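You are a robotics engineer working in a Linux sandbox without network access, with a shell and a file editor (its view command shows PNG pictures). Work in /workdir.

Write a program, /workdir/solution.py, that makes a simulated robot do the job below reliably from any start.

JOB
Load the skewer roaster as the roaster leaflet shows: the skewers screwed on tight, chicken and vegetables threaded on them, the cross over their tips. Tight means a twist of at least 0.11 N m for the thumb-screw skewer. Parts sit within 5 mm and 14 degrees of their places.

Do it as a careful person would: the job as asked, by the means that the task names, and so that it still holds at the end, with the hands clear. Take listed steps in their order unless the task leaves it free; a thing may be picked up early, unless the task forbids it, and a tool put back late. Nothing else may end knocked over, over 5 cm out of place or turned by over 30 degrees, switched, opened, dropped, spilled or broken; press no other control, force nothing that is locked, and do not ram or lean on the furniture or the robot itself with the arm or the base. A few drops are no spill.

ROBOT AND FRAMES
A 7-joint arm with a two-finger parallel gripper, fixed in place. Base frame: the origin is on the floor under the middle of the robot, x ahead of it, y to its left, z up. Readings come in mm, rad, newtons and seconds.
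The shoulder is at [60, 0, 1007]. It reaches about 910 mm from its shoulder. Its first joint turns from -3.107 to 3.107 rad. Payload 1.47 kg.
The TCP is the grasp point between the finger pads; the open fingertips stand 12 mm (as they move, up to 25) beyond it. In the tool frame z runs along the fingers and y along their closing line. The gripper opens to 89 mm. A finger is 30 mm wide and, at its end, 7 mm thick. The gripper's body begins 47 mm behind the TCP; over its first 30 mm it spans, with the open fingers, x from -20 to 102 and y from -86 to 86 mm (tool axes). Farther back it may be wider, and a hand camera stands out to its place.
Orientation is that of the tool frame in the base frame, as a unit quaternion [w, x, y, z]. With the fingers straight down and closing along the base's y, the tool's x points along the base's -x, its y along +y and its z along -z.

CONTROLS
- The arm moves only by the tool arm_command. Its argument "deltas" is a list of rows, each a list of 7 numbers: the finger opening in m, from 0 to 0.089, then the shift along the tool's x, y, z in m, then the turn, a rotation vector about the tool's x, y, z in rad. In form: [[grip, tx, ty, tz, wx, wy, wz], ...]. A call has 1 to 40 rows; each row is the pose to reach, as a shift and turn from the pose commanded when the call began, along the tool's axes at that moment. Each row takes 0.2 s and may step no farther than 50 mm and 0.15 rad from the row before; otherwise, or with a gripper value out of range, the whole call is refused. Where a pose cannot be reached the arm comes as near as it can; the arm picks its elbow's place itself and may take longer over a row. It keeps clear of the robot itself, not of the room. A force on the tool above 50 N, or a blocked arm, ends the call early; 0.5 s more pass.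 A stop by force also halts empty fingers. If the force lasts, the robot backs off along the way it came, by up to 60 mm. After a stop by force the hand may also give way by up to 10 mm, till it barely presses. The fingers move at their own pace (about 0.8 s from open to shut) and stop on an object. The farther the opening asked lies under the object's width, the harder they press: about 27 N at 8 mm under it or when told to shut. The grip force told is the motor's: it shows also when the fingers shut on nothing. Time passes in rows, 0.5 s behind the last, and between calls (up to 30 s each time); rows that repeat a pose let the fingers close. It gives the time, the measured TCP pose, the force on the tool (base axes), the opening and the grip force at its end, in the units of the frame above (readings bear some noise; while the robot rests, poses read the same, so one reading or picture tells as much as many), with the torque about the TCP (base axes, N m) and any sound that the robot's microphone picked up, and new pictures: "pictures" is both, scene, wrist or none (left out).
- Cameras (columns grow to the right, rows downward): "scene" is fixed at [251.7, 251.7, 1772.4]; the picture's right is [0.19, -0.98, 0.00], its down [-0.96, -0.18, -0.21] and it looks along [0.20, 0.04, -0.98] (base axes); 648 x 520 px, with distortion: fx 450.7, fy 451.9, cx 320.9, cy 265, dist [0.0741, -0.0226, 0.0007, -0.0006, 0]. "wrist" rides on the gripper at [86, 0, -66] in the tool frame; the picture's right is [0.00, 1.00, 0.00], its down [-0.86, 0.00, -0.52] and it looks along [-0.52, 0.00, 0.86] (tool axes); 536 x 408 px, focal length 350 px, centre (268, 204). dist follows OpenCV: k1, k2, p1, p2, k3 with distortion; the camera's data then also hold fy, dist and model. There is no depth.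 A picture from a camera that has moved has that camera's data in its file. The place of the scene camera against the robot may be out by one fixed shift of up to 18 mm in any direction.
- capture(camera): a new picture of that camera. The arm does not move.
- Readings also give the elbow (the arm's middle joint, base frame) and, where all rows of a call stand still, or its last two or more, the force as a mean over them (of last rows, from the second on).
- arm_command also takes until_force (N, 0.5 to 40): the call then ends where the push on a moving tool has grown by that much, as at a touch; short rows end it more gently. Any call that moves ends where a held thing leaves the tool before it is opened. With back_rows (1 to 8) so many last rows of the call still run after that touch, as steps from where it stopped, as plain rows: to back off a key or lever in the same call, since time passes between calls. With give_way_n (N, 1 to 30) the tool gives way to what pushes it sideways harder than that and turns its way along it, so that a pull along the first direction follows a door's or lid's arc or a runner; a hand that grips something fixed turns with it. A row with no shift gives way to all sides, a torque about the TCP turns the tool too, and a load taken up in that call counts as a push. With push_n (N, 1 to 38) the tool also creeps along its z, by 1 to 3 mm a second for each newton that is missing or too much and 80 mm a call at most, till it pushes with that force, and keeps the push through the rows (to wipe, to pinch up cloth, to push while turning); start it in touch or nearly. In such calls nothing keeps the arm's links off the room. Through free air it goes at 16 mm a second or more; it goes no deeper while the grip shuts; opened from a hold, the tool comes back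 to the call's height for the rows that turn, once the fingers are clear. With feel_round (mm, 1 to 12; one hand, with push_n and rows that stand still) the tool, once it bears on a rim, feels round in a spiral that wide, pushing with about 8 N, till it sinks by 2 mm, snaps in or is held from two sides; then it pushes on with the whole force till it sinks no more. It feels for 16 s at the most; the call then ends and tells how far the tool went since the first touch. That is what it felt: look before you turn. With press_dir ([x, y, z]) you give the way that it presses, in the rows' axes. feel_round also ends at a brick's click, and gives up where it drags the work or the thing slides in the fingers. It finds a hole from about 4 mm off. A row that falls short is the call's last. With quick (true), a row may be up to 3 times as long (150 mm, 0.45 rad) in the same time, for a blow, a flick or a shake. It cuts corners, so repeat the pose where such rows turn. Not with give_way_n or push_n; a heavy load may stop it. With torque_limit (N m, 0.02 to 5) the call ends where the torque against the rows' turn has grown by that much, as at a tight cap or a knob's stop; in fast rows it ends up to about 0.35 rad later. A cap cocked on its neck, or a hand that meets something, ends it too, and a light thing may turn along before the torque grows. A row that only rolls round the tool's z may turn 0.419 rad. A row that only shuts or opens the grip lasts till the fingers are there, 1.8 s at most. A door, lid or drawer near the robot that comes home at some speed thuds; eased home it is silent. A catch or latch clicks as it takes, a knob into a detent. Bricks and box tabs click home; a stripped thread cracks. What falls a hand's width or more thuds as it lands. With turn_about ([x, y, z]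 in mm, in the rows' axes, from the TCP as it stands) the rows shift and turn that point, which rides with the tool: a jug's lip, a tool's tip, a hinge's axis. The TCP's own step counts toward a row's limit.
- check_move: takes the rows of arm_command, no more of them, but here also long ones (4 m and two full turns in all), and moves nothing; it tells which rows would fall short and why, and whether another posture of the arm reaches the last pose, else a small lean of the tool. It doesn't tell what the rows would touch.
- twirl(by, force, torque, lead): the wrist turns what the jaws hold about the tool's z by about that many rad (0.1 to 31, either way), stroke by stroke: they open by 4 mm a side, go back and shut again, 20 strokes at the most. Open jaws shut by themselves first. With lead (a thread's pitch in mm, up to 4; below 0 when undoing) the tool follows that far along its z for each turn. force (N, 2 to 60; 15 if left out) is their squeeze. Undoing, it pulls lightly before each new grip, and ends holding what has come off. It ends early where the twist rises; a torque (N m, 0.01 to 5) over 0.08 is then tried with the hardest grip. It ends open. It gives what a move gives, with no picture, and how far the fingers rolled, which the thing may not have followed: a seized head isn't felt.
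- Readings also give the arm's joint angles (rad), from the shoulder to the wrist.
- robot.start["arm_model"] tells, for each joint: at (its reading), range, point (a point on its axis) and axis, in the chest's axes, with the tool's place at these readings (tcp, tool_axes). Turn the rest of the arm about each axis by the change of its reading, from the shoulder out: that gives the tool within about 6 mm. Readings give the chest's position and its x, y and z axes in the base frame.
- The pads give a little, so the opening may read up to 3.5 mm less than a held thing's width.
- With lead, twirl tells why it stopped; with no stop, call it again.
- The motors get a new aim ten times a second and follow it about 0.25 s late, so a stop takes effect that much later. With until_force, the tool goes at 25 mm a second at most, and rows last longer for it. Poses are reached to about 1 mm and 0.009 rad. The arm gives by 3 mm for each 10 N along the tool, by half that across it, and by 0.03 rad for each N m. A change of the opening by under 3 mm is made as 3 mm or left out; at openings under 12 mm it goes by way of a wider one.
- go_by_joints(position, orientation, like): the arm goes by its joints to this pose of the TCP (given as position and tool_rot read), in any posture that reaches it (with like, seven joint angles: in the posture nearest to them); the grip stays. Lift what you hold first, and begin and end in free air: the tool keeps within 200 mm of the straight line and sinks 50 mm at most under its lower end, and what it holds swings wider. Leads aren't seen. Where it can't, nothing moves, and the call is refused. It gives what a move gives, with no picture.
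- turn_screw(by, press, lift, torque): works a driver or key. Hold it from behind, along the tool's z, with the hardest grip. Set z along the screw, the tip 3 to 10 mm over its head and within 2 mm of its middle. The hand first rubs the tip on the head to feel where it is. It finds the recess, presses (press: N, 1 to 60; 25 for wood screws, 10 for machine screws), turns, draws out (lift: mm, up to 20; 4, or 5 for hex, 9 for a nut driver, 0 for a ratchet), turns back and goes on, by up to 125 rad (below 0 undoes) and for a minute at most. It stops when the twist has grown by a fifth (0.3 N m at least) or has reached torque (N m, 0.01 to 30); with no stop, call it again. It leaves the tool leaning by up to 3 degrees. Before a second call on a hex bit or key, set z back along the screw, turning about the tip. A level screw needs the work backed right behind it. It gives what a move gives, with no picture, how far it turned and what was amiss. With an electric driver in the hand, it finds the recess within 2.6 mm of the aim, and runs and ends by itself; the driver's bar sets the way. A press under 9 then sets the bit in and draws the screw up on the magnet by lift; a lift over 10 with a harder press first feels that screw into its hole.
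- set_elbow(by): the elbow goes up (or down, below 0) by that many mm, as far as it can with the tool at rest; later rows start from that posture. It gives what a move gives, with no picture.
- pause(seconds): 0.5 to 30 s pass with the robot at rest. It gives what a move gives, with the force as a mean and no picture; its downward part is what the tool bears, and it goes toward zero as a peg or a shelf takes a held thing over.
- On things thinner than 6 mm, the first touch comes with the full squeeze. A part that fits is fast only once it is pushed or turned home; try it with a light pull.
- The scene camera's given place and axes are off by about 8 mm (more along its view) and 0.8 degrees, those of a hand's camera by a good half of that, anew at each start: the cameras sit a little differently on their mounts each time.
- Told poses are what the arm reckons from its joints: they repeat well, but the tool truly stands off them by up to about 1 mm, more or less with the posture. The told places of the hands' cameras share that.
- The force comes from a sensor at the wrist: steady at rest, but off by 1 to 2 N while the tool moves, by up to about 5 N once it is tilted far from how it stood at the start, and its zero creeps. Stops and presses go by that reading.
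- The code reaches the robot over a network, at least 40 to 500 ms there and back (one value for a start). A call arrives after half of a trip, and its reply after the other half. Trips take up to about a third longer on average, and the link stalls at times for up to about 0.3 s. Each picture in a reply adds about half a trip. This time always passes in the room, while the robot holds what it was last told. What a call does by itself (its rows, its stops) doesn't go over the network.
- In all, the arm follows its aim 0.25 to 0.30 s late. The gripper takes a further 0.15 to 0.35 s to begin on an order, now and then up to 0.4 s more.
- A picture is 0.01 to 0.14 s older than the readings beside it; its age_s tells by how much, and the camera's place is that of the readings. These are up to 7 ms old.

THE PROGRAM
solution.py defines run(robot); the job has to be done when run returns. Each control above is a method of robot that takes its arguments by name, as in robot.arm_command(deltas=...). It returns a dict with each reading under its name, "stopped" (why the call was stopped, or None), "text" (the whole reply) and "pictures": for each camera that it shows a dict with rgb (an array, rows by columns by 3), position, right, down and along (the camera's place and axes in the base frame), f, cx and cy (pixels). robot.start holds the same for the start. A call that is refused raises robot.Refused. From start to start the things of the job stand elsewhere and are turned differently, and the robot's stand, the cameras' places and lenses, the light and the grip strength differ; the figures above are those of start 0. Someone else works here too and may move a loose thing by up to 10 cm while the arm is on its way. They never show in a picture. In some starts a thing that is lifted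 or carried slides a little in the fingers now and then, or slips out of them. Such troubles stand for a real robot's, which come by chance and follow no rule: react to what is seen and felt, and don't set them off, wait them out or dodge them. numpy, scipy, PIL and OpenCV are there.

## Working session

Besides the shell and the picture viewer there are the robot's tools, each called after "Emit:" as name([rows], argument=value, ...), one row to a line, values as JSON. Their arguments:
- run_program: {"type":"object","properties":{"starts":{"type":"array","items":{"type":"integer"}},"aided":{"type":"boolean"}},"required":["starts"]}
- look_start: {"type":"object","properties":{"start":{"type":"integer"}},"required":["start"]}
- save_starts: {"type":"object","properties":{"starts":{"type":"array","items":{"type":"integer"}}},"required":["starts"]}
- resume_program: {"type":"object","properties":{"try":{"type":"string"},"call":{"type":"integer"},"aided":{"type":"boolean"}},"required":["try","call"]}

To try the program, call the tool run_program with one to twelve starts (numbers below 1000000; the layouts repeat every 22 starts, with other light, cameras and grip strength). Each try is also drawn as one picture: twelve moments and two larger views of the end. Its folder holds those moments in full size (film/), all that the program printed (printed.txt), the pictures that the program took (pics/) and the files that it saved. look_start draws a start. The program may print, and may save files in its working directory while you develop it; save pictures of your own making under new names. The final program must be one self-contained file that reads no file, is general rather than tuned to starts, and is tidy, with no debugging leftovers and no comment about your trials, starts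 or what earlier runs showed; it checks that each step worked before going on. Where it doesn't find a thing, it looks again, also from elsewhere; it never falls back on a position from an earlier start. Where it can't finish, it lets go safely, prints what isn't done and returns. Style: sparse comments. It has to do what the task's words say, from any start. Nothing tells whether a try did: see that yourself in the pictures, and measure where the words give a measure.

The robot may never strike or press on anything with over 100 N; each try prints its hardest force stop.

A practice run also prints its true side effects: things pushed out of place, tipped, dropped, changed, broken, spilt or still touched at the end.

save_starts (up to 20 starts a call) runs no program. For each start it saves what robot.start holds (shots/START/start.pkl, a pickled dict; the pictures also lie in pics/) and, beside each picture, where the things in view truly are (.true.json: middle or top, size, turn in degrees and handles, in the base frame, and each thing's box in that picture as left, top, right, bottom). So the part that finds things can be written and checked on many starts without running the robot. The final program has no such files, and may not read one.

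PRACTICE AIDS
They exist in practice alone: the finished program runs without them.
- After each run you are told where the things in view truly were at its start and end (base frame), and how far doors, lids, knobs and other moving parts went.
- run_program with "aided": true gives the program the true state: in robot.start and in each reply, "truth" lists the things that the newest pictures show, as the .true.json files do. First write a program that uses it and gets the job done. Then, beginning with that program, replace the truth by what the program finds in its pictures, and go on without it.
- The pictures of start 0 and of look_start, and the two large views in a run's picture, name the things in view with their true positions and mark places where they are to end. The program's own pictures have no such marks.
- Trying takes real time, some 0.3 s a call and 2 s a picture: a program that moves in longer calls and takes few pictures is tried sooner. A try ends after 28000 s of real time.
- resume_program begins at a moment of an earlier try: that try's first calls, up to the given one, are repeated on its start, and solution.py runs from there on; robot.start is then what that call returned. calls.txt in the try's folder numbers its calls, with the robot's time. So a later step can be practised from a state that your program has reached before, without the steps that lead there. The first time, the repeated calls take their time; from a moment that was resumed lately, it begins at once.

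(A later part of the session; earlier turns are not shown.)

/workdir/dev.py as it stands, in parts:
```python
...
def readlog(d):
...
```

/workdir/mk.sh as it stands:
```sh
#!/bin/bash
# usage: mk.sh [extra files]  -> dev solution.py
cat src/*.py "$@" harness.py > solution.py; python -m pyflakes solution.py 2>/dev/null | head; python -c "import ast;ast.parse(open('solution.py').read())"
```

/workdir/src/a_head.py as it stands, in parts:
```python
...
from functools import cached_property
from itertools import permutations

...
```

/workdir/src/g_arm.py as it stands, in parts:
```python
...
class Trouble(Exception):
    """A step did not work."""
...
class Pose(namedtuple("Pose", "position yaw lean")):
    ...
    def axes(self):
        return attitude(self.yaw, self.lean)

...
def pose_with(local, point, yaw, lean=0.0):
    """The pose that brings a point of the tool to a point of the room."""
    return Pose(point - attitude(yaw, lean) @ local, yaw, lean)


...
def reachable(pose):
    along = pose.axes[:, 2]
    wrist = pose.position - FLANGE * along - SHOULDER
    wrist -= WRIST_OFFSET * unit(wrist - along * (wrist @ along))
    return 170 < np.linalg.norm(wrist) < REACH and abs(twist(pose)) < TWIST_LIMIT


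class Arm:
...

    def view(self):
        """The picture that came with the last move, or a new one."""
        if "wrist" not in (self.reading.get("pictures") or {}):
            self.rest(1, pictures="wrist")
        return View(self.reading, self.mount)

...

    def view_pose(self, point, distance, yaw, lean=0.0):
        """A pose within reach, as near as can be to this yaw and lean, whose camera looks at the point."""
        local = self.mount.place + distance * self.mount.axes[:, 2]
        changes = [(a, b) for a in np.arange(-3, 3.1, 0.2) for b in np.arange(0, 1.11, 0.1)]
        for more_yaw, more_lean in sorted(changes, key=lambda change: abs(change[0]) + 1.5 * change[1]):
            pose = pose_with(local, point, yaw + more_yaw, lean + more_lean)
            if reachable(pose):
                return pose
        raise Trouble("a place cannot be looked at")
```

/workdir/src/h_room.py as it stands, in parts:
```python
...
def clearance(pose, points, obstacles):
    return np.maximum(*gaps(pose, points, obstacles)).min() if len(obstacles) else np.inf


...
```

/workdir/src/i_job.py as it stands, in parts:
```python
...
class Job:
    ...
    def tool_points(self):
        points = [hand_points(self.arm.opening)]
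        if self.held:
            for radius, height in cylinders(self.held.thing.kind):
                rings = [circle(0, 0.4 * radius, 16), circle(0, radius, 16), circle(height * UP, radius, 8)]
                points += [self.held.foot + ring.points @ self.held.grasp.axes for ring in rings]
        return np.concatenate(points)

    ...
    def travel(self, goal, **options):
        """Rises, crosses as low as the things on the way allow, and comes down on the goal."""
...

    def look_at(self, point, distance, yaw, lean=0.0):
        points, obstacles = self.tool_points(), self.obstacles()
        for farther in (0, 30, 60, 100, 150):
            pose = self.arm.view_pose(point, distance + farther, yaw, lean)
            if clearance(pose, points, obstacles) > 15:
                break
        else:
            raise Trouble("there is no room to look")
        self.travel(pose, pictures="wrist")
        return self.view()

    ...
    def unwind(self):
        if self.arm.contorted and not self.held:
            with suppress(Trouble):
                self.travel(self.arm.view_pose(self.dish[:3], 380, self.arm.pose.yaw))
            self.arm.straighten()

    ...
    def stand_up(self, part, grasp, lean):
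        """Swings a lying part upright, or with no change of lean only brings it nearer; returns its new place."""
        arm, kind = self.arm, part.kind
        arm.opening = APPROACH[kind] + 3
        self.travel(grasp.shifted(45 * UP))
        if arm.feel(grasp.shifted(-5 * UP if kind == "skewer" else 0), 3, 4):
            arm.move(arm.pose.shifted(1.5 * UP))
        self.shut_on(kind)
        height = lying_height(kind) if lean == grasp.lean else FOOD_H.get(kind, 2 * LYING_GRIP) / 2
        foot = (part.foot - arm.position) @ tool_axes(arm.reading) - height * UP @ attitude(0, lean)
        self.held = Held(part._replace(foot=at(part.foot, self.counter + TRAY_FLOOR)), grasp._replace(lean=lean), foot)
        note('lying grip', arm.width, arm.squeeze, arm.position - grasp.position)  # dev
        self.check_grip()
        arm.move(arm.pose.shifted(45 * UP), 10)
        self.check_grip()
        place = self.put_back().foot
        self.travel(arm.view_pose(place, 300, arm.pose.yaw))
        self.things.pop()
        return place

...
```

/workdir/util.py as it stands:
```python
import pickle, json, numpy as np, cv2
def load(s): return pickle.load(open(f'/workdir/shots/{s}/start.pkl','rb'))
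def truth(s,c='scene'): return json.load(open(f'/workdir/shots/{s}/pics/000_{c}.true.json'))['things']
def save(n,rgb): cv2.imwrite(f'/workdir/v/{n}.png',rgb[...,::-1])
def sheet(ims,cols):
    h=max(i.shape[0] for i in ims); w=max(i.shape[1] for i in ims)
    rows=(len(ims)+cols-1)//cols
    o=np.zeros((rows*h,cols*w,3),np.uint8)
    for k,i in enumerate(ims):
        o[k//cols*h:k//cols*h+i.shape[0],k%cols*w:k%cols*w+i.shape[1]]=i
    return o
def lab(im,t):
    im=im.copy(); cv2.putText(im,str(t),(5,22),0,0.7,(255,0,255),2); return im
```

```bash
cd /workdir && cat t28.py; python t28.py 022_start64 160 182; grep -n "leaflet\|dish Fit" runs/022_start64/log.txt; ls runs/022_start64; python - <<'E'
from dev import *
L=readlog('022_start64')
T={}
for l in L:
    for t in l.get('truth') or []:
        T[t['name'],tuple(np.round(np.array(t['centre'])/15))]=(l['n'],t['name'],t['centre'],t['tilt'])
for v in T.values():
    if v[2][1]>500: print(v)
E
```

```text
from dev import *
import sys
d=sys.argv[1]; L=readlog(d)
for l in L[int(sys.argv[2]):int(sys.argv[3])+1]:
    R=tool_axes(l); p=Pose(np.array(l['position']),np.arctan2(R[0,1],-R[1,1]),np.arctan2(R[2,0],-R[2,2]))
    print(l['n'],p.position.round(),'tw %.2f lean %.2f'%(twist(p),p.lean),np.array(l['joint angles']),l['elbow'][2],l['gripper_width'],(l['stopped'] or '')[:40],' '.join(t for t in l['text'].split('\n') if 'short' in t or 'limit' in t)[:130])
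160 [226. 437. 775.] tw 1.30 lean -0.20 [ 1.19  0.36  0.08  2.18 -0.35  0.69 -0.97] 1263.1 36.0  
161 [226. 437. 820.] tw 1.30 lean -0.20 [ 1.17  0.26  0.11  2.17 -0.3   0.8  -1.01] 1277.0 36.0  
162 [ 75. 444. 782.] tw -0.62 lean 1.10 [ 1.67  0.85  0.37  2.47  1.03 -1.41 -0.03] 1162.0 36.0  
163 [ 74. 444. 768.] tw -0.62 lean 1.10 [ 1.73  0.89  0.31  2.45  1.02 -1.39  0.02] 1152.9 36.0 stopped in row 16: the force on the tool 
164 [ 74. 445. 769.] tw -0.62 lean 1.10 [ 1.73  0.88  0.31  2.45  1.02 -1.39  0.02] 1154.0 36.0  
165 [ 74. 445. 769.] tw -0.62 lean 1.10 [ 1.73  0.88  0.31  2.45  1.02 -1.39  0.02] 1154.0 46.7  
166 [ 74. 444. 820.] tw -0.62 lean 1.10 [ 1.7   0.7   0.36  2.53  1.1  -1.33 -0.07] 1199.9 46.7  
167 [ 75. 445. 819.] tw -0.62 lean 1.10 [ 1.7   0.69  0.36  2.53  1.09 -1.32 -0.07] 1201.2 46.7  
168 [125. 511. 933.] tw -0.53 lean 0.00 [ 1.09  0.85  0.78  1.08  2.57 -1.4  -2.28] 1172.0 46.7  
169 [125. 510. 932.] tw -0.52 lean -0.01 [ 1.09  0.86  0.79  1.08  2.57 -1.41 -2.29] 1170.1 46.7  
170 [315. 476. 966.] tw -0.15 lean 0.00 [ 0.97  1.07  0.59  0.47  2.63 -1.67 -2.84] 1110.1 46.7  out of reach, approached as far as the arm can: row 9 (row 9: joint 6 at its end (1 is at the shoulder); short by 26.0 mm and 0.0 
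171 [326. 470. 968.] tw -0.13 lean 0.00 [ 0.95  1.06  0.59  0.47  2.63 -1.67 -2.86] 1110.9 46.7  out of reach, approached as far as the arm can: row 1 (row 1: joint 6 at its end (1 is at the shoulder); short by 22.0 mm and 0.0 
172 [338. 464. 969.] tw -0.11 lean 0.01 [ 0.93  1.06  0.58  0.47  2.64 -1.67 -2.89] 1112.1 46.7  out of reach, approached as far as the arm can: row 1 (row 1: joint 6 at its end (1 is at the shoulder); short by 21.0 mm and 0.0 
173 [313. 425. 996.] tw 0.47 lean 0.01 [ 0.49  0.96  1.37  1.13  2.2  -1.65 -3.06] 1166.0 46.7  out of reach, approached as far as the arm can: row 5 (row 5: joint 6, 7 at its end (1 is at the shoulder); short by 3.0 mm and 0.
174 [312. 422. 996.] tw 0.49 lean 0.01 [ 0.47  0.95  1.37  1.16  2.21 -1.65 -3.07] 1168.0 46.7  out of reach, approached as far as the arm can: row 1 (row 1: joint 6, 7 at its end (1 is at the shoulder); short by 9.0 mm and 0.
175 [309. 422. 997.] tw 0.51 lean 0.02 [ 0.45  0.97  1.43  1.19  2.17 -1.65 -3.05] 1166.0 46.7  out of reach, approached as far as the arm can: row 1 (row 1: joint 6, 7 at its end (1 is at the shoulder); short by 9.0 mm and 0.
176 [ 255.  326. 1067.] tw 2.00 lean -0.00 [ 1.07 -0.34 -0.03  2.09 -0.01  1.39 -1.98] 1301.2 46.7  
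177 [ 31. 452. 939.] tw 1.60 lean 0.10 [ 1.29 -0.02  0.29  2.15  0.13  1.02 -1.71] 1301.1 88.7  
178 [ 33. 452. 939.] tw 1.59 lean 0.10 [ 1.29 -0.02  0.29  2.15  0.13  1.02 -1.7 ] 1301.1 88.7  
179 [ 86. 505. 939.] tw -0.00 lean 0.10 [ 1.24  0.08  0.28  2.06 -0.02  0.9   0.02] 1295.0 88.7  
180 [132. 446. 939.] tw -1.59 lean 0.09 [ 1.19 -0.03  0.26  2.16 -0.1   1.01  1.69] 1301.0 88.7  
181 [399. 684. 916.] tw -0.72 lean 0.40 [ 1.14  0.96  0.1   0.86 -0.41  1.07  0.94] 1133.0 88.7  
182 [398. 685. 916.] tw -0.71 lean 0.40 [ 1.14  0.96  0.1   0.85 -0.41  1.07  0.94] 1132.1 88.7  
4:8 dish Fit(x=array([401.97, 301.92, 738.75,  -0.  ]), support=np.float64(0.9832953682611997), seen=np.int64(1317)) [-4.43  2.61  4.43]
10:17 leaflet [574.86 436.45 738.75] 0.854 0.827
calls.txt
film
film.png
log.pkl
log.txt
pics
printed.txt
solution.py
states.pkl
(207, 'spiced chicken chunk', [219.0, 594.0, 758.0], 0)
(207, 'spiced chicken chunk', [292.0, 561.0, 758.0], 0)
(207, 'red pepper chunk', [345.0, 508.0, 752.0], 0)
(57, 'spiced chicken chunk', [299.0, 644.0, 754.0], 0)
(207, 'spiced chicken chunk', [111.0, 599.0, 754.0], 0)
(58, 'spiced chicken chunk', [299.0, 644.0, 762.0], 0)
(207, 'spiced chicken chunk', [412.0, 692.0, 754.0], 180)
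```

View /workdir/runs/022_start64/film.png

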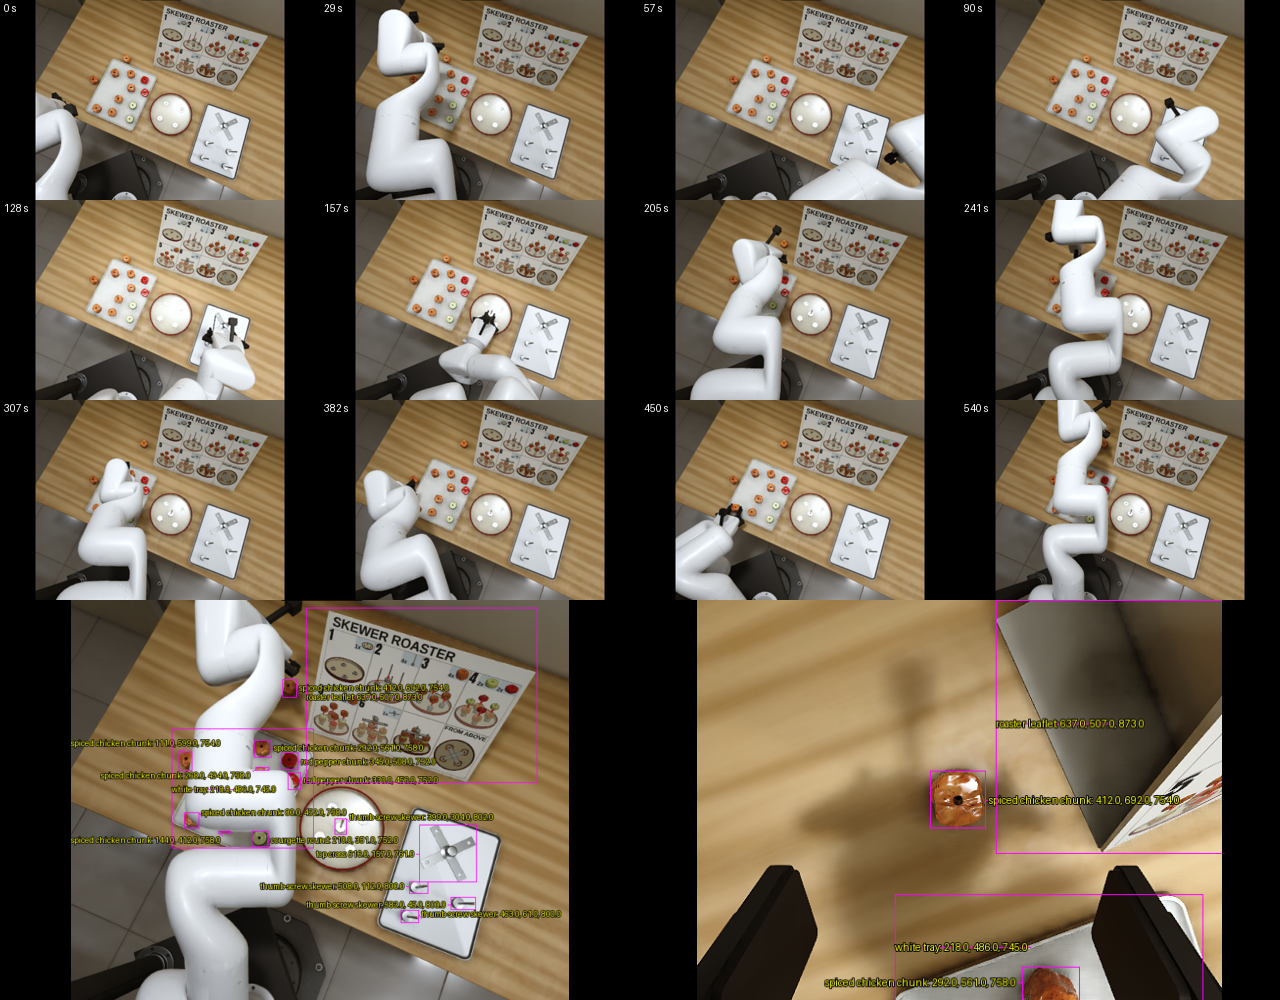

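```bash
cd /workdir && cat edit.py && python - <<'E'
from edit import *
import re
s=open('src/g_arm.py').read()
i=s.index('\n    def view_pose(')
s=s[:i]+'\n\n'
open('src/g_arm.py','w').write(s)
s=open('src/i_job.py').read()
i=s.index('    def look_at('); j=s.index('    def view(self):')
s=s[:i]+'''    def viewpoint(self, point, distance, yaw, lean=0.0):
        """A free pose within reach, as near as can be to the one asked, whose camera looks at the point."""
        mount, points, obstacles = self.arm.mount, self.tool_points(), self.obstacles()
        changes = product(np.arange(-3, 3.1, 0.2), np.arange(0, 1.11, 0.1), (0, 30, 60, 100, 150))
        for more_yaw, more_lean, farther in sorted(changes, key=lambda change: np.abs(change) @ [1, 1.5, 0.005]):
            target = mount.place + (distance + farther) * mount.axes[:, 2]
            pose = pose_with(target, point, yaw + more_yaw, lean + more_lean)
            if reachable(pose) and clearance(pose, points, obstacles) > 15:
                return pose
        raise Trouble("a place cannot be looked at")

    def look_at(self, point, distance, yaw, lean=0.0):
        self.travel(self.viewpoint(point, distance, yaw, lean), pictures="wrist")
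        return self.view()

'''+s[j:]
s=s.replace("self.travel(self.arm.view_pose(self.dish[:3], 380, self.arm.pose.yaw))","self.travel(self.viewpoint(self.dish[:3], 380, self.arm.pose.yaw))")
s=s.replace("self.travel(arm.view_pose(place, 300, arm.pose.yaw))","self.travel(self.viewpoint(place, 300, arm.pose.yaw))")
open('src/i_job.py','w').write(s)
s=open('src/a_head.py').read().replace("from itertools import permutations","from itertools import permutations, product")
open('src/a_head.py','w').write(s)
E
grep -n view_pose src/*; tail -8 src/g_arm.py; ./mk.sh
```

```text
def sub(path, old, new, count=1):
    s = open('/workdir/' + path).read()
    assert s.count(old) >= 1, (path, old[:60])
    assert count != 1 or s.count(old) == 1, ('twice', path, old[:60])
    open('/workdir/' + path, 'w').write(s.replace(old, new))
def between(path, start, end, new):
    s = open('/workdir/' + path).read()
    a = s.index(start); b = s.index(end, a + 1) if end else len(s)
    open('/workdir/' + path, 'w').write(s[:a] + new + s[b:])
        if "wrist" not in (self.reading.get("pictures") or {}):
            self.rest(1, pictures="wrist")
        return View(self.reading, self.mount)

    def force(self):
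        return np.array(self.reading.get("mean force", self.reading["force"]))
```

```bash
cd /workdir && grep -n "def refine" src/*; wc -l src/*; python -m pyflakes solution.py | head; mkdir -p bak && cp -r src bak/src_023
```

```text
src/h_room.py:1:def refine(thing, views):
   84 src/a_head.py
  227 src/b_view.py
   97 src/c_dish.py
  103 src/d_steel.py
   86 src/e_food.py
   61 src/f_fallen.py
  190 src/g_arm.py
   76 src/h_room.py
  778 src/i_job.py
 1702 total
python3.13: No module named pyflakes
```

Emit:
run_program(starts=[42,50,53,54,2,66,67,68,69,70,71,72], aided=true)

```text
start 42: the program ran to its end; ended at 1549 s after 548 calls; force stops 0; side effects: none; picture: runs/023_start42/film.png
truly, at the start (base frame, mm): spiced chicken chunk middle [219.0, 594.0, 758.0], turned 178.0 degrees; spiced chicken chunk middle [292.0, 561.0, 758.0], turned -5.0 degrees; red pepper chunk middle [345.0, 508.0, 752.0], turned -45.0 degrees; spiced chicken chunk middle [299.0, 645.0, 754.0], turned -143.0 degrees; spiced chicken chunk middle [268.0, 491.0, 758.0], turned -118.0 degrees; courgette round middle [246.0, 409.0, 752.0], turned -25.0 degrees; spiced chicken chunk middle [82.0, 455.0, 758.0], turned -148.0 degrees; spiced chicken chunk middle [193.0, 462.0, 758.0], turned 45.0 degrees; courgette round middle [210.0, 351.0, 752.0], turned 55.0 degrees; spiced chicken chunk middle [111.0, 599.0, 754.0], turned 107.0 degrees; spiced chicken chunk middle [144.0, 412.0, 758.0], turned 70.0 degrees; red pepper chunk middle [322.0, 447.0, 752.0], turned 119.0 degrees; top cross middle [615.0, 157.0, 761.0], turned -42.0 degrees; thumb-screw skewer middle [463.0, 61.0, 800.0], turned -42.0 degrees; thumb-screw skewer middle [537.0, -6.0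, 800.0], turned -42.0 degrees; thumb-screw skewer middle [508.0, 112.0, 800.0], turned -42.0 degrees
truly, at the end (base frame, mm): spiced chicken chunk middle [457.0, 303.0, 827.0], turned 134.0 degrees; spiced chicken chunk middle [400.0, 246.0, 783.0], turned -41.0 degrees; red pepper chunk middle [401.0, 247.0, 805.0], turned -48.0 degrees; spiced chicken chunk middle [344.0, 302.0, 827.0], turned 141.0 degrees; spiced chicken chunk middle [457.0, 303.0, 783.0], turned -141.0 degrees; courgette round middle [457.0, 303.0, 805.0], turned -91.0 degrees; spiced chicken chunk middle [401.0, 360.0, 827.0], turned 136.0 degrees; spiced chicken chunk middle [400.0, 359.0, 783.0], turned 59.0 degrees; courgette round middle [344.0, 303.0, 805.0], turned 40.0 degrees; spiced chicken chunk middle [401.0, 246.0, 827.0], turned 45.0 degrees; spiced chicken chunk middle [345.0, 302.0, 783.0], turned 51.0 degrees; red pepper chunk middle [402.0, 360.0, 805.0], turned 136.0 degrees; top cross middle [400.0, 303.0, 858.0], turned -45.0 degrees; thumb-screw skewer middle [401.0, 359.0, 807.0], turned 136.0 degrees; thumb-screw skewer middle [458.0, 302.0, 807.0], turned 123.0 degrees; thumb-screw skewer middle [344.0, 303.0, 807.0], turned 134.0 degrees
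The roaster is loaded.

start 50: the program ran to its end; ended at 1350 s after 471 calls; force stops 0; side effects: none; picture: runs/023_start50/film.png
truly, at the start (base frame, mm): spiced chicken chunk middle [416.0, 508.0, 758.0], turned -45.0 degrees; spiced chicken chunk middle [479.0, 462.0, 758.0], turned 49.0 degrees; red pepper chunk middle [522.0, 402.0, 752.0], turned -45.0 degrees; spiced chicken chunk middle [368.0, 472.0, 758.0], turned 78.0 degrees; spiced chicken chunk middle [419.0, 405.0, 758.0], turned 20.0 degrees; courgette round middle [423.0, 303.0, 752.0], turned -25.0 degrees; spiced chicken chunk middle [199.0, 402.0, 754.0], turned -175.0 degrees; spiced chicken chunk middle [370.0, 356.0, 758.0], turned 45.0 degrees; courgette round middle [373.0, 253.0, 752.0], turned -5.0 degrees; spiced chicken chunk middle [308.0, 409.0, 758.0], turned -161.0 degrees; spiced chicken chunk middle [341.0, 305.0, 758.0], turned 42.0 degrees; red pepper chunk middle [472.0, 352.0, 752.0], turned 15.0 degrees; top cross middle [797.0, 58.0, 761.0], turned 104.0 degrees; thumb-screw skewer middle [629.0, -26.0, 800.0], turned -42.0 degrees; thumb-screw skewer middle [704.0, -93.0, 800.0], turned -42.0 degrees; thumb-screw skewer middle [675.0, 25.0, 800.0], turned -42.0 degrees
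truly, at the end (base frame, mm): spiced chicken chunk middle [578.0, 254.0, 827.0], turned -46.0 degrees; spiced chicken chunk middle [635.0, 196.0, 783.0], turned 135.0 degrees; red pepper chunk middle [578.0, 140.0, 805.0], turned -46.0 degrees; spiced chicken chunk middle [522.0, 197.0, 827.0], turned 44.0 degrees; spiced chicken chunk middle [577.0, 140.0, 783.0], turned 45.0 degrees; courgette round middle [522.0, 198.0, 805.0], turned -39.0 degrees; spiced chicken chunk middle [634.0, 197.0, 827.0], turned 135.0 degrees; spiced chicken chunk middle [521.0, 197.0, 783.0], turned 49.0 degrees; courgette round middle [634.0, 196.0, 805.0], turned -7.0 degrees; spiced chicken chunk middle [578.0, 141.0, 827.0], turned -134.0 degrees; spiced chicken chunk middle [579.0, 253.0, 783.0], turned 48.0 degrees; red pepper chunk middle [579.0, 254.0, 805.0], turned 50.0 degrees; top cross middle [577.0, 197.0, 858.0], turned 134.0 degrees; thumb-screw skewer middle [521.0, 197.0, 807.0], turned 124.0 degrees; thumb-screw skewer middle [577.0, 140.0, 807.0], turned 131.0 degrees; thumb-screw skewer middle [578.0, 253.0, 807.0], turned 127.0 degrees
The roaster is loaded.

start 53: the program ran to its end; ended at 1135 s after 419 calls; force stops 0; side effects: none; picture: runs/023_start53/film.png
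truly, at the start (base frame, mm): spiced chicken chunk middle [201.0, 699.0, 754.0], turned -147.0 degrees; spiced chicken chunk middle [455.0, 714.0, 754.0], turned 97.0 degrees; red pepper chunk middle [417.0, 573.0, 752.0], turned -45.0 degrees; spiced chicken chunk middle [137.0, 613.0, 754.0], turned 136.0 degrees; spiced chicken chunk middle [313.0, 594.0, 758.0], turned 127.0 degrees; courgette round middle [319.0, 473.0, 752.0], turned -25.0 degrees; spiced chicken chunk middle [212.0, 578.0, 758.0], turned 5.0 degrees; spiced chicken chunk middle [265.0, 526.0, 758.0], turned 45.0 degrees; courgette round middle [270.0, 423.0, 752.0], turned -5.0 degrees; spiced chicken chunk middle [163.0, 528.0, 758.0], turned 30.0 degrees; spiced chicken chunk middle [216.0, 476.0, 758.0], turned 70.0 degrees; red pepper chunk middle [368.0, 523.0, 752.0], turned 15.0 degrees; top cross middle [693.0, 237.0, 761.0], turned -51.0 degrees; thumb-screw skewer middle [528.0, 166.0, 800.0], turned -51.0 degrees; thumb-screw skewer middle [591.0, 89.0, 800.0], turned -51.0 degrees; thumb-screw skewer middle [580.0, 209.0, 800.0], turned -51.0 degrees
truly, at the end (base frame, mm): spiced chicken chunk middle [415.0, 373.0, 827.0], turned -138.0 degrees; spiced chicken chunk middle [471.0, 317.0, 827.0], turned 134.0 degrees; red pepper chunk middle [472.0, 430.0, 805.0], turned -139.0 degrees; spiced chicken chunk middle [472.0, 431.0, 827.0], turned 135.0 degrees; spiced chicken chunk middle [415.0, 373.0, 783.0], turned 139.0 degrees; courgette round middle [529.0, 374.0, 805.0], turned -95.0 degrees; spiced chicken chunk middle [472.0, 316.0, 783.0], turned -41.0 degrees; spiced chicken chunk middle [528.0, 374.0, 783.0], turned 53.0 degrees; courgette round middle [416.0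, 374.0, 805.0], turned -64.0 degrees; spiced chicken chunk middle [529.0, 373.0, 827.0], turned -47.0 degrees; spiced chicken chunk middle [472.0, 429.0, 783.0], turned 47.0 degrees; red pepper chunk middle [473.0, 318.0, 805.0], turned -45.0 degrees; top cross middle [472.0, 373.0, 858.0], turned -45.0 degrees; thumb-screw skewer middle [472.0, 430.0, 807.0], turned 123.0 degrees; thumb-screw skewer middle [529.0, 373.0, 807.0], turned 116.0 degrees; thumb-screw skewer middle [415.0, 373.0, 807.0], turned 131.0 degrees
The roaster is loaded.

start 54: the program ran to its end; ended at 1186 s after 439 calls; force stops 0; side effects: none; picture: runs/023_start54/film.png
truly, at the start (base frame, mm): spiced chicken chunk middle [290.0, 503.0, 754.0], turned 49.0 degrees; spiced chicken chunk middle [589.0, 558.0, 754.0], turned 28.0 degrees; red pepper chunk middle [495.0, 420.0, 752.0], turned 127.0 degrees; spiced chicken chunk middle [235.0, 360.0, 758.0], turned 30.0 degrees; spiced chicken chunk middle [419.0, 405.0, 758.0], turned 20.0 degrees; courgette round middle [423.0, 303.0, 752.0], turned -25.0 degrees; spiced chicken chunk middle [484.0, 531.0, 754.0], turned 142.0 degrees; spiced chicken chunk middle [370.0, 356.0, 758.0], turned 45.0 degrees; courgette round middle [373.0, 253.0, 752.0], turned -5.0 degrees; spiced chicken chunk middle [363.0, 565.0, 754.0], turned -105.0 degrees; spiced chicken chunk middle [329.0, 313.0, 758.0], turned 137.0 degrees; red pepper chunk middle [472.0, 352.0, 752.0], turned 15.0 degrees; top cross middle [793.0, 49.0, 761.0], turned -41.0 degrees; thumb-screw skewer middle [641.0, -48.0, 800.0], turned -41.0 degrees; thumb-screw skewer middle [716.0, -114.0, 800.0], turned -41.0 degrees; thumb-screw skewer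 middle [686.0, 3.0, 800.0], turned -41.0 degrees
truly, at the end (base frame, mm): spiced chicken chunk middle [577.0, 254.0, 827.0], turned 41.0 degrees; spiced chicken chunk middle [577.0, 141.0, 827.0], turned 48.0 degrees; red pepper chunk middle [577.0, 141.0, 805.0], turned 135.0 degrees; spiced chicken chunk middle [634.0, 197.0, 827.0], turned 44.0 degrees; spiced chicken chunk middle [521.0, 197.0, 783.0], turned 49.0 degrees; courgette round middle [633.0, 197.0, 805.0], turned -69.0 degrees; spiced chicken chunk middle [577.0, 141.0, 783.0], turned 141.0 degrees; spiced chicken chunk middle [634.0, 196.0, 783.0], turned 50.0 degrees; courgette round middle [521.0, 198.0, 805.0], turned -27.0 degrees; spiced chicken chunk middle [520.0, 197.0, 827.0], turned -138.0 degrees; spiced chicken chunk middle [577.0, 254.0, 783.0], turned 131.0 degrees; red pepper chunk middle [578.0, 254.0, 805.0], turned 45.0 degrees; top cross middle [577.0, 198.0, 858.0], turned -45.0 degrees; thumb-screw skewer middle [521.0, 197.0, 807.0], turned 122.0 degrees; thumb-screw skewer middle [634.0, 197.0, 807.0], turned 120.0 degrees; thumb-screw skewer middle [577.0, 253.0, 807.0], turned 127.0 degrees
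The roaster is loaded.

start 2: the program ran to its end; ended at 1243 s after 449 calls; force stops 0; side effects: none; picture: runs/023_start2/film.png
truly, at the start (base frame, mm): spiced chicken chunk middle [472.0, 513.0, 758.0], turned 26.0 degrees; spiced chicken chunk middle [570.0, 598.0, 754.0], turned 91.0 degrees; red pepper chunk middle [557.0, 437.0, 752.0], turned -45.0 degrees; spiced chicken chunk middle [341.0, 447.0, 758.0], turned -165.0 degrees; spiced chicken chunk middle [455.0, 441.0, 758.0], turned 20.0 degrees; courgette round middle [458.0, 338.0, 752.0], turned -25.0 degrees; spiced chicken chunk middle [320.0, 525.0, 754.0], turned -159.0 degrees; spiced chicken chunk middle [405.0, 391.0, 758.0], turned 45.0 degrees; courgette round middle [409.0, 288.0, 752.0], turned -5.0 degrees; spiced chicken chunk middle [303.0, 395.0, 758.0], turned 30.0 degrees; spiced chicken chunk middle [356.0, 342.0, 758.0], turned 70.0 degrees; red pepper chunk middle [508.0, 387.0, 752.0], turned 15.0 degrees; top cross middle [832.0, 104.0, 761.0], turned -47.0 degrees; thumb-screw skewer middle [672.0, 22.0, 800.0], turned -47.0 degrees; thumb-screw skewer middle [740.0, -51.0, 800.0], turned -47.0 degrees; thumb-screw skewer middle [721.0, 68.0, 800.0], turned -47.0 degrees
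truly, at the end (base frame, mm): spiced chicken chunk middle [670.0, 233.0, 783.0], turned 45.0 degrees; spiced chicken chunk middle [671.0, 232.0, 827.0], turned 45.0 degrees; red pepper chunk middle [614.0, 176.0, 805.0], turned -46.0 degrees; spiced chicken chunk middle [557.0, 233.0, 827.0], turned -134.0 degrees; spiced chicken chunk middle [557.0, 232.0, 783.0], turned 50.0 degrees; courgette round middle [557.0, 232.0, 805.0], turned -77.0 degrees; spiced chicken chunk middle [614.0, 175.0, 827.0], turned 139.0 degrees; spiced chicken chunk middle [614.0, 288.0, 783.0], turned 52.0 degrees; courgette round middle [671.0, 232.0, 805.0], turned -26.0 degrees; spiced chicken chunk middle [614.0, 289.0, 827.0], turned 46.0 degrees; spiced chicken chunk middle [613.0, 176.0, 783.0], turned 43.0 degrees; red pepper chunk middle [614.0, 288.0, 805.0], turned 42.0 degrees; top cross middle [613.0, 231.0, 858.0], turned -45.0 degrees; thumb-screw skewer middle [613.0, 289.0, 807.0], turned 125.0 degrees; thumb-screw skewer middle [670.0, 232.0, 807.0], turned 117.0 degrees; thumb-screw skewer middle [557.0, 232.0, 807.0], turned 121.0 degrees
The roaster is loaded.

start 66: the program ran to its end; ended at 1216 s after 462 calls; force stops 0; side effects: none; picture: runs/023_start66/film.png
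truly, at the start (base frame, mm): spiced chicken chunk middle [354.0, 585.0, 758.0], turned -64.0 degrees; spiced chicken chunk middle [513.0, 624.0, 754.0], turned -115.0 degrees; red pepper chunk middle [486.0, 508.0, 752.0], turned -45.0 degrees; spiced chicken chunk middle [199.0, 541.0, 754.0], turned 166.0 degrees; spiced chicken chunk middle [384.0, 511.0, 758.0], turned 20.0 degrees; courgette round middle [387.0, 409.0, 752.0], turned -25.0 degrees; spiced chicken chunk middle [291.0, 559.0, 758.0], turned 75.0 degrees; spiced chicken chunk middle [334.0, 462.0, 758.0], turned 45.0 degrees; courgette round middle [338.0, 359.0, 752.0], turned -5.0 degrees; spiced chicken chunk middle [232.0, 465.0, 758.0], turned 30.0 degrees; spiced chicken chunk middle [285.0, 429.0, 758.0], turned -19.0 degrees; red pepper chunk middle [453.0, 452.0, 752.0], turned 130.0 degrees; top cross middle [758.0, 157.0, 761.0], turned -41.0 degrees; thumb-screw skewer middle [608.0, 58.0, 800.0], turned -41.0 degrees; thumb-screw skewer middle [684.0, -7.0, 800.0], turned -41.0 degrees; thumb-screw skewer middle [652.0, 109.0, 800.0], turned -41.0 degrees
truly, at the end (base frame, mm): spiced chicken chunk middle [598.0, 302.0, 827.0], turned -43.0 degrees; spiced chicken chunk middle [542.0, 244.0, 827.0], turned -137.0 degrees; red pepper chunk middle [542.0, 244.0, 805.0], turned -136.0 degrees; spiced chicken chunk middle [487.0, 301.0, 827.0], turned 133.0 degrees; spiced chicken chunk middle [542.0, 358.0, 783.0], turned 50.0 degrees; courgette round middle [599.0, 301.0, 805.0], turned -31.0 degrees; spiced chicken chunk middle [542.0, 244.0, 783.0], turned 47.0 degrees; spiced chicken chunk middle [598.0, 302.0, 783.0], turned 52.0 degrees; courgette round middle [486.0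, 301.0, 805.0], turned -10.0 degrees; spiced chicken chunk middle [542.0, 358.0, 827.0], turned 46.0 degrees; spiced chicken chunk middle [486.0, 301.0, 783.0], turned 42.0 degrees; red pepper chunk middle [543.0, 357.0, 805.0], turned 133.0 degrees; top cross middle [542.0, 301.0, 858.0], turned -46.0 degrees; thumb-screw skewer middle [486.0, 301.0, 807.0], turned 138.0 degrees; thumb-screw skewer middle [543.0, 245.0, 807.0], turned 128.0 degrees; thumb-screw skewer middle [542.0, 358.0, 807.0], turned 122.0 degrees
The roaster is loaded.

start 67: the program ran to its end; ended at 1318 s after 465 calls; force stops 0; side effects: none; picture: runs/023_start67/film.png
truly, at the start (base frame, mm): spiced chicken chunk middle [553.0, 165.0, 758.0], turned -90.0 degrees; spiced chicken chunk middle [553.0, 90.0, 758.0], turned -50.0 degrees; red pepper chunk middle [717.0, 200.0, 748.0], turned -103.0 degrees; spiced chicken chunk middle [620.0, 106.0, 754.0], turned 162.0 degrees; spiced chicken chunk middle [483.0, 90.0, 758.0], turned -25.0 degrees; courgette round middle [411.0, 35.0, 752.0], turned 7.0 degrees; spiced chicken chunk middle [405.0, 245.0, 754.0], turned -81.0 degrees; spiced chicken chunk middle [413.0, 90.0, 758.0], turned 0.0 degrees; courgette round middle [323.0, 17.0, 752.0], turned 66.0 degrees; spiced chicken chunk middle [343.0, 192.0, 758.0], turned -115.0 degrees; spiced chicken chunk middle [343.0, 90.0, 758.0], turned 25.0 degrees; red pepper chunk middle [483.0, 0.0, 752.0], turned -79.0 degrees; top cross middle [506.0, -425.0, 761.0], turned -94.0 degrees; thumb-screw skewer middle [337.0, -362.0, 800.0], turned -94.0 degrees; thumb-screw skewer middle [330.0, -462.0, 800.0], turned -94.0 degrees; thumb-screw skewer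 middle [405.0, -367.0, 800.0], turned -94.0 degrees
truly, at the end (base frame, mm): spiced chicken chunk middle [408.0, -130.0, 827.0], turned -90.0 degrees; spiced chicken chunk middle [408.0, -209.0, 783.0], turned -89.0 degrees; red pepper chunk middle [409.0, -209.0, 805.0], turned -88.0 degrees; spiced chicken chunk middle [489.0, -129.0, 827.0], turned 178.0 degrees; spiced chicken chunk middle [489.0, -130.0, 783.0], turned 3.0 degrees; courgette round middle [408.0, -129.0, 805.0], turned -38.0 degrees; spiced chicken chunk middle [489.0, -209.0, 827.0], turned -92.0 degrees; spiced chicken chunk middle [488.0, -209.0, 783.0], turned -84.0 degrees; courgette round middle [488.0, -209.0, 805.0], turned 35.0 degrees; spiced chicken chunk middle [409.0, -209.0, 827.0], turned 179.0 degrees; spiced chicken chunk middle [409.0, -129.0, 783.0], turned 2.0 degrees; red pepper chunk middle [489.0, -130.0, 805.0], turned -89.0 degrees; top cross middle [448.0, -169.0, 858.0], turned -91.0 degrees; thumb-screw skewer middle [409.0, -129.0, 807.0], turned 87.0 degrees; thumb-screw skewer middle [408.0, -209.0, 807.0], turned 74.0 degrees; thumb-screw skewer middle [489.0, -129.0, 807.0], turned 81.0 degrees
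The roaster is loaded.

start 68: the program ran to its end; ended at 423 s after 150 calls; force stops 3, the hardest at 56 N; side effects: none; picture: runs/023_start68/film.png
truly, at the start (base frame, mm): spiced chicken chunk middle [472.0, 513.0, 758.0], turned 26.0 degrees; spiced chicken chunk middle [570.0, 598.0, 754.0], turned 91.0 degrees; red pepper chunk middle [557.0, 437.0, 752.0], turned -45.0 degrees; spiced chicken chunk middle [341.0, 447.0, 758.0], turned -165.0 degrees; spiced chicken chunk middle [455.0, 441.0, 758.0], turned 20.0 degrees; courgette round middle [458.0, 338.0, 752.0], turned -25.0 degrees; spiced chicken chunk middle [320.0, 525.0, 754.0], turned -159.0 degrees; spiced chicken chunk middle [405.0, 391.0, 758.0], turned 45.0 degrees; courgette round middle [409.0, 288.0, 752.0], turned -5.0 degrees; spiced chicken chunk middle [303.0, 395.0, 758.0], turned 30.0 degrees; spiced chicken chunk middle [356.0, 342.0, 758.0], turned 70.0 degrees; red pepper chunk middle [508.0, 387.0, 752.0], turned 15.0 degrees; top cross middle [832.0, 104.0, 761.0], turned -47.0 degrees; thumb-screw skewer middle [672.0, 22.0, 800.0], turned -47.0 degrees; thumb-screw skewer middle [740.0, -51.0, 800.0], turned -47.0 degrees; thumb-screw skewer middle [721.0, 68.0, 800.0], turned -47.0 degrees
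truly, at the end (base frame, mm): spiced chicken chunk middle [472.0, 513.0, 758.0], turned 26.0 degrees; spiced chicken chunk middle [570.0, 598.0, 754.0], turned 91.0 degrees; red pepper chunk middle [557.0, 437.0, 752.0], turned -45.0 degrees; spiced chicken chunk middle [341.0, 447.0, 758.0], turned -165.0 degrees; courgette round middle [458.0, 338.0, 752.0], turned -25.0 degrees; spiced chicken chunk middle [320.0, 525.0, 754.0], turned -159.0 degrees; spiced chicken chunk middle [405.0, 391.0, 758.0], turned 45.0 degrees; courgette round middle [409.0, 288.0, 752.0], turned -5.0 degrees; spiced chicken chunk middle [303.0, 395.0, 758.0], turned 30.0 degrees; spiced chicken chunk middle [356.0, 342.0, 758.0], turned 70.0 degrees; red pepper chunk middle [508.0, 387.0, 752.0], turned 15.0 degrees; top cross middle [839.0, 97.0, 761.0], turned -48.0 degrees; thumb-screw skewer middle [610.0, 196.0, 802.0], turned -26.0 degrees; thumb-screw skewer middle [743.0, -55.0, 800.0], turned -48.0 degrees; thumb-screw skewer middle [557.0, 180.0, 814.0], turned -4.0 degrees; thumb-screw skewer middle [794.0, -10.0, 800.0], turned -48.0 degrees
Stopped, since the arm was stopped: stopped in row 3: the force on the tool passed its limit at 54 N (the readings are from after the stop); the commanded pose is now the measured one. Not done: the skewers, the first chicken, the vegetables, the second chicken, the cross.

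start 69: the program ran to its end; ended at 1316 s after 472 calls; force stops 0; side effects: none; picture: runs/023_start69/film.png
truly, at the start (base frame, mm): spiced chicken chunk middle [273.0, 567.0, 758.0], turned -43.0 degrees; spiced chicken chunk middle [328.0, 516.0, 758.0], turned -3.0 degrees; red pepper chunk middle [383.0, 465.0, 752.0], turned -43.0 degrees; spiced chicken chunk middle [148.0, 419.0, 758.0], turned -103.0 degrees; spiced chicken chunk middle [281.0, 464.0, 758.0], turned 22.0 degrees; courgette round middle [289.0, 362.0, 752.0], turned -23.0 degrees; spiced chicken chunk middle [228.0, 657.0, 754.0], turned -87.0 degrees; spiced chicken chunk middle [233.0, 413.0, 758.0], turned 47.0 degrees; courgette round middle [241.0, 311.0, 752.0], turned -3.0 degrees; spiced chicken chunk middle [73.0, 499.0, 754.0], turned -101.0 degrees; spiced chicken chunk middle [186.0, 361.0, 758.0], turned 72.0 degrees; red pepper chunk middle [338.0, 427.0, 752.0], turned -6.0 degrees; top cross middle [657.0, 114.0, 761.0], turned -49.0 degrees; thumb-screw skewer middle [494.0, 37.0, 800.0], turned -49.0 degrees; thumb-screw skewer middle [560.0, -38.0, 800.0], turned -49.0 degrees; thumb-screw skewer middle [545.0, 82.0, 800.0], turned -49.0 degrees
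truly, at the end (base frame, mm): spiced chicken chunk middle [436.0, 324.0, 827.0], turned -44.0 degrees; spiced chicken chunk middle [493.0, 267.0, 827.0], turned -137.0 degrees; red pepper chunk middle [436.0, 211.0, 805.0], turned -136.0 degrees; spiced chicken chunk middle [380.0, 268.0, 783.0], turned -144.0 degrees; spiced chicken chunk middle [436.0, 210.0, 783.0], turned -43.0 degrees; courgette round middle [493.0, 267.0, 805.0], turned -78.0 degrees; spiced chicken chunk middle [435.0, 211.0, 827.0], turned -137.0 degrees; spiced chicken chunk middle [492.0, 266.0, 783.0], turned 53.0 degrees; courgette round middle [380.0, 267.0, 805.0], turned -12.0 degrees; spiced chicken chunk middle [380.0, 268.0, 827.0], turned -138.0 degrees; spiced chicken chunk middle [436.0, 323.0, 783.0], turned 52.0 degrees; red pepper chunk middle [437.0, 323.0, 805.0], turned -41.0 degrees; top cross middle [436.0, 267.0, 858.0], turned -46.0 degrees; thumb-screw skewer middle [380.0, 267.0, 807.0], turned 134.0 degrees; thumb-screw skewer middle [493.0, 266.0, 807.0], turned 126.0 degrees; thumb-screw skewer middle [437.0, 323.0, 807.0], turned 123.0 degrees
The roaster is loaded.

start 70: the program ran to its end; ended at 1012 s after 327 calls; force stops 0; side effects: none; picture: runs/023_start70/film.png
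truly, at the start (base frame, mm): spiced chicken chunk middle [597.0, 249.0, 754.0], turned 118.0 degrees; spiced chicken chunk middle [681.0, 113.0, 754.0], turned 73.0 degrees; red pepper chunk middle [538.0, 71.0, 752.0], turned 118.0 degrees; spiced chicken chunk middle [535.0, 164.0, 758.0], turned 6.0 degrees; spiced chicken chunk middle [475.0, 81.0, 758.0], turned -25.0 degrees; courgette round middle [405.0, 6.0, 752.0], turned -70.0 degrees; spiced chicken chunk middle [468.0, 248.0, 754.0], turned 27.0 degrees; spiced chicken chunk middle [405.0, 81.0, 758.0], turned 0.0 degrees; courgette round middle [335.0, 6.0, 752.0], turned -50.0 degrees; spiced chicken chunk middle [413.0, 144.0, 758.0], turned -83.0 degrees; spiced chicken chunk middle [335.0, 81.0, 758.0], turned 25.0 degrees; red pepper chunk middle [475.0, 6.0, 752.0], turned -30.0 degrees; top cross middle [488.0, -446.0, 761.0], turned 94.0 degrees; thumb-screw skewer middle [329.0, -356.0, 800.0], turned -93.0 degrees; thumb-screw skewer middle [325.0, -455.0, 800.0], turned -93.0 degrees; thumb-screw skewer middle [397.0, -359.0, 800.0], turned -93.0 degrees
truly, at the end (base frame, mm): spiced chicken chunk middle [597.0, 249.0, 754.0], turned 118.0 degrees; spiced chicken chunk middle [681.0, 113.0, 754.0], turned 73.0 degrees; courgette round middle [405.0, 6.0, 752.0], turned -70.0 degrees; spiced chicken chunk middle [405.0, 81.0, 758.0], turned 0.0 degrees; courgette round middle [335.0, 6.0, 752.0], turned -50.0 degrees; spiced chicken chunk middle [413.0, 144.0, 758.0], turned -83.0 degrees; spiced chicken chunk middle [335.0, 81.0, 758.0], turned 25.0 degrees; top cross middle [488.0, -446.0, 761.0], turned 94.0 degrees; thumb-screw skewer middle [408.0, -137.0, 807.0], turned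 87.0 degrees; thumb-screw skewer middle [325.0, -455.0, 800.0], turned -93.0 degrees; thumb-screw skewer middle [488.0, -137.0, 807.0], turned 85.0 degrees; thumb-screw skewer middle [397.0, -359.0, 800.0], turned -122.0 degrees; steel tray middle [432.0, -410.0, 745.0], turned -93.0 degrees; cast-iron roaster dish middle [448.0, -177.0, 750.0], turned -90.0 degrees; roaster leaflet middle [720.0, -259.0, 873.0], turned -86.0 degrees
Stopped, since the thread does not catch. Not done: the skewers, the first chicken, the vegetables, the second chicken, the cross.

start 71: the program ran to its end; ended at 1226 s after 459 calls; force stops 0; side effects: none; picture: runs/023_start71/film.png
truly, at the start (base frame, mm): spiced chicken chunk middle [123.0, 621.0, 754.0], turned 171.0 degrees; spiced chicken chunk middle [287.0, 546.0, 758.0], turned -6.0 degrees; red pepper chunk middle [339.0, 492.0, 752.0], turned -46.0 degrees; spiced chicken chunk middle [184.0, 676.0, 754.0], turned -47.0 degrees; spiced chicken chunk middle [237.0, 497.0, 758.0], turned 19.0 degrees; courgette round middle [238.0, 394.0, 752.0], turned -26.0 degrees; spiced chicken chunk middle [10.0, 505.0, 754.0], turned -170.0 degrees; spiced chicken chunk middle [186.0, 448.0, 758.0], turned 44.0 degrees; courgette round middle [182.0, 325.0, 752.0], turned 6.0 degrees; spiced chicken chunk middle [66.0, 552.0, 754.0], turned -144.0 degrees; spiced chicken chunk middle [136.0, 400.0, 758.0], turned 69.0 degrees; red pepper chunk middle [308.0, 445.0, 752.0], turned -152.0 degrees; top cross middle [582.0, 192.0, 761.0], turned 131.0 degrees; thumb-screw skewer middle [462.0, 65.0, 800.0], turned -40.0 degrees; thumb-screw skewer middle [539.0, 1.0, 800.0], turned -40.0 degrees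; thumb-screw skewer middle [506.0, 117.0, 800.0], turned -40.0 degrees
truly, at the end (base frame, mm): spiced chicken chunk middle [457.0, 302.0, 827.0], turned 134.0 degrees; spiced chicken chunk middle [400.0, 359.0, 783.0], turned -44.0 degrees; red pepper chunk middle [401.0, 246.0, 805.0], turned -134.0 degrees; spiced chicken chunk middle [345.0, 303.0, 827.0], turned -45.0 degrees; spiced chicken chunk middle [457.0, 302.0, 783.0], turned -47.0 degrees; courgette round middle [457.0, 303.0, 805.0], turned -36.0 degrees; spiced chicken chunk middle [400.0, 359.0, 827.0], turned 138.0 degrees; spiced chicken chunk middle [344.0, 303.0, 783.0], turned 53.0 degrees; courgette round middle [344.0, 303.0, 805.0], turned -23.0 degrees; spiced chicken chunk middle [401.0, 247.0, 827.0], turned 137.0 degrees; spiced chicken chunk middle [402.0, 246.0, 783.0], turned 49.0 degrees; red pepper chunk middle [400.0, 360.0, 805.0], turned -135.0 degrees; top cross middle [400.0, 303.0, 858.0], turned 135.0 degrees; thumb-screw skewer middle [400.0, 359.0, 807.0], turned 145.0 degrees; thumb-screw skewer middle [457.0, 303.0, 807.0], turned 146.0 degrees; thumb-screw skewer middle [344.0, 302.0, 807.0], turned 137.0 degrees
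The roaster is loaded.

start 72: the program ran to its end; ended at 1148 s after 424 calls; force stops 0; side effects: none; picture: runs/023_start72/film.png
truly, at the start (base frame, mm): spiced chicken chunk middle [416.0, 508.0, 758.0], turned -45.0 degrees; spiced chicken chunk middle [479.0, 462.0, 758.0], turned 49.0 degrees; red pepper chunk middle [522.0, 402.0, 752.0], turned -45.0 degrees; spiced chicken chunk middle [368.0, 472.0, 758.0], turned 78.0 degrees; spiced chicken chunk middle [419.0, 405.0, 758.0], turned 20.0 degrees; courgette round middle [423.0, 303.0, 752.0], turned -25.0 degrees; spiced chicken chunk middle [199.0, 402.0, 754.0], turned -175.0 degrees; spiced chicken chunk middle [370.0, 356.0, 758.0], turned 45.0 degrees; courgette round middle [373.0, 253.0, 752.0], turned -5.0 degrees; spiced chicken chunk middle [308.0, 409.0, 758.0], turned -161.0 degrees; spiced chicken chunk middle [341.0, 305.0, 758.0], turned 42.0 degrees; red pepper chunk middle [472.0, 352.0, 752.0], turned 15.0 degrees; top cross middle [797.0, 58.0, 761.0], turned 104.0 degrees; thumb-screw skewer middle [629.0, -26.0, 800.0], turned -42.0 degrees; thumb-screw skewer middle [704.0, -93.0, 800.0], turned -42.0 degrees; thumb-screw skewer middle [675.0, 25.0, 800.0], turned -42.0 degrees
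truly, at the end (base frame, mm): spiced chicken chunk middle [635.0, 195.0, 827.0], turned -45.0 degrees; spiced chicken chunk middle [578.0, 139.0, 783.0], turned -49.0 degrees; red pepper chunk middle [578.0, 139.0, 805.0], turned -46.0 degrees; spiced chicken chunk middle [578.0, 252.0, 827.0], turned 43.0 degrees; spiced chicken chunk middle [520.0, 196.0, 783.0], turned 45.0 degrees; courgette round middle [634.0, 195.0, 805.0], turned -36.0 degrees; spiced chicken chunk middle [578.0, 139.0, 827.0], turned 139.0 degrees; spiced chicken chunk middle [578.0, 251.0, 783.0], turned 50.0 degrees; courgette round middle [521.0, 195.0, 805.0], turned -3.0 degrees; spiced chicken chunk middle [521.0, 195.0, 827.0], turned -136.0 degrees; spiced chicken chunk middle [634.0, 195.0, 783.0], turned 45.0 degrees; red pepper chunk middle [579.0, 252.0, 805.0], turned 39.0 degrees; top cross middle [577.0, 195.0, 858.0], turned 135.0 degrees; thumb-screw skewer middle [521.0, 196.0, 807.0], turned 124.0 degrees; thumb-screw skewer middle [577.0, 139.0, 807.0], turned 138.0 degrees; thumb-screw skewer middle [578.0, 252.0, 807.0], turned 126.0 degrees
The roaster is loaded.
```

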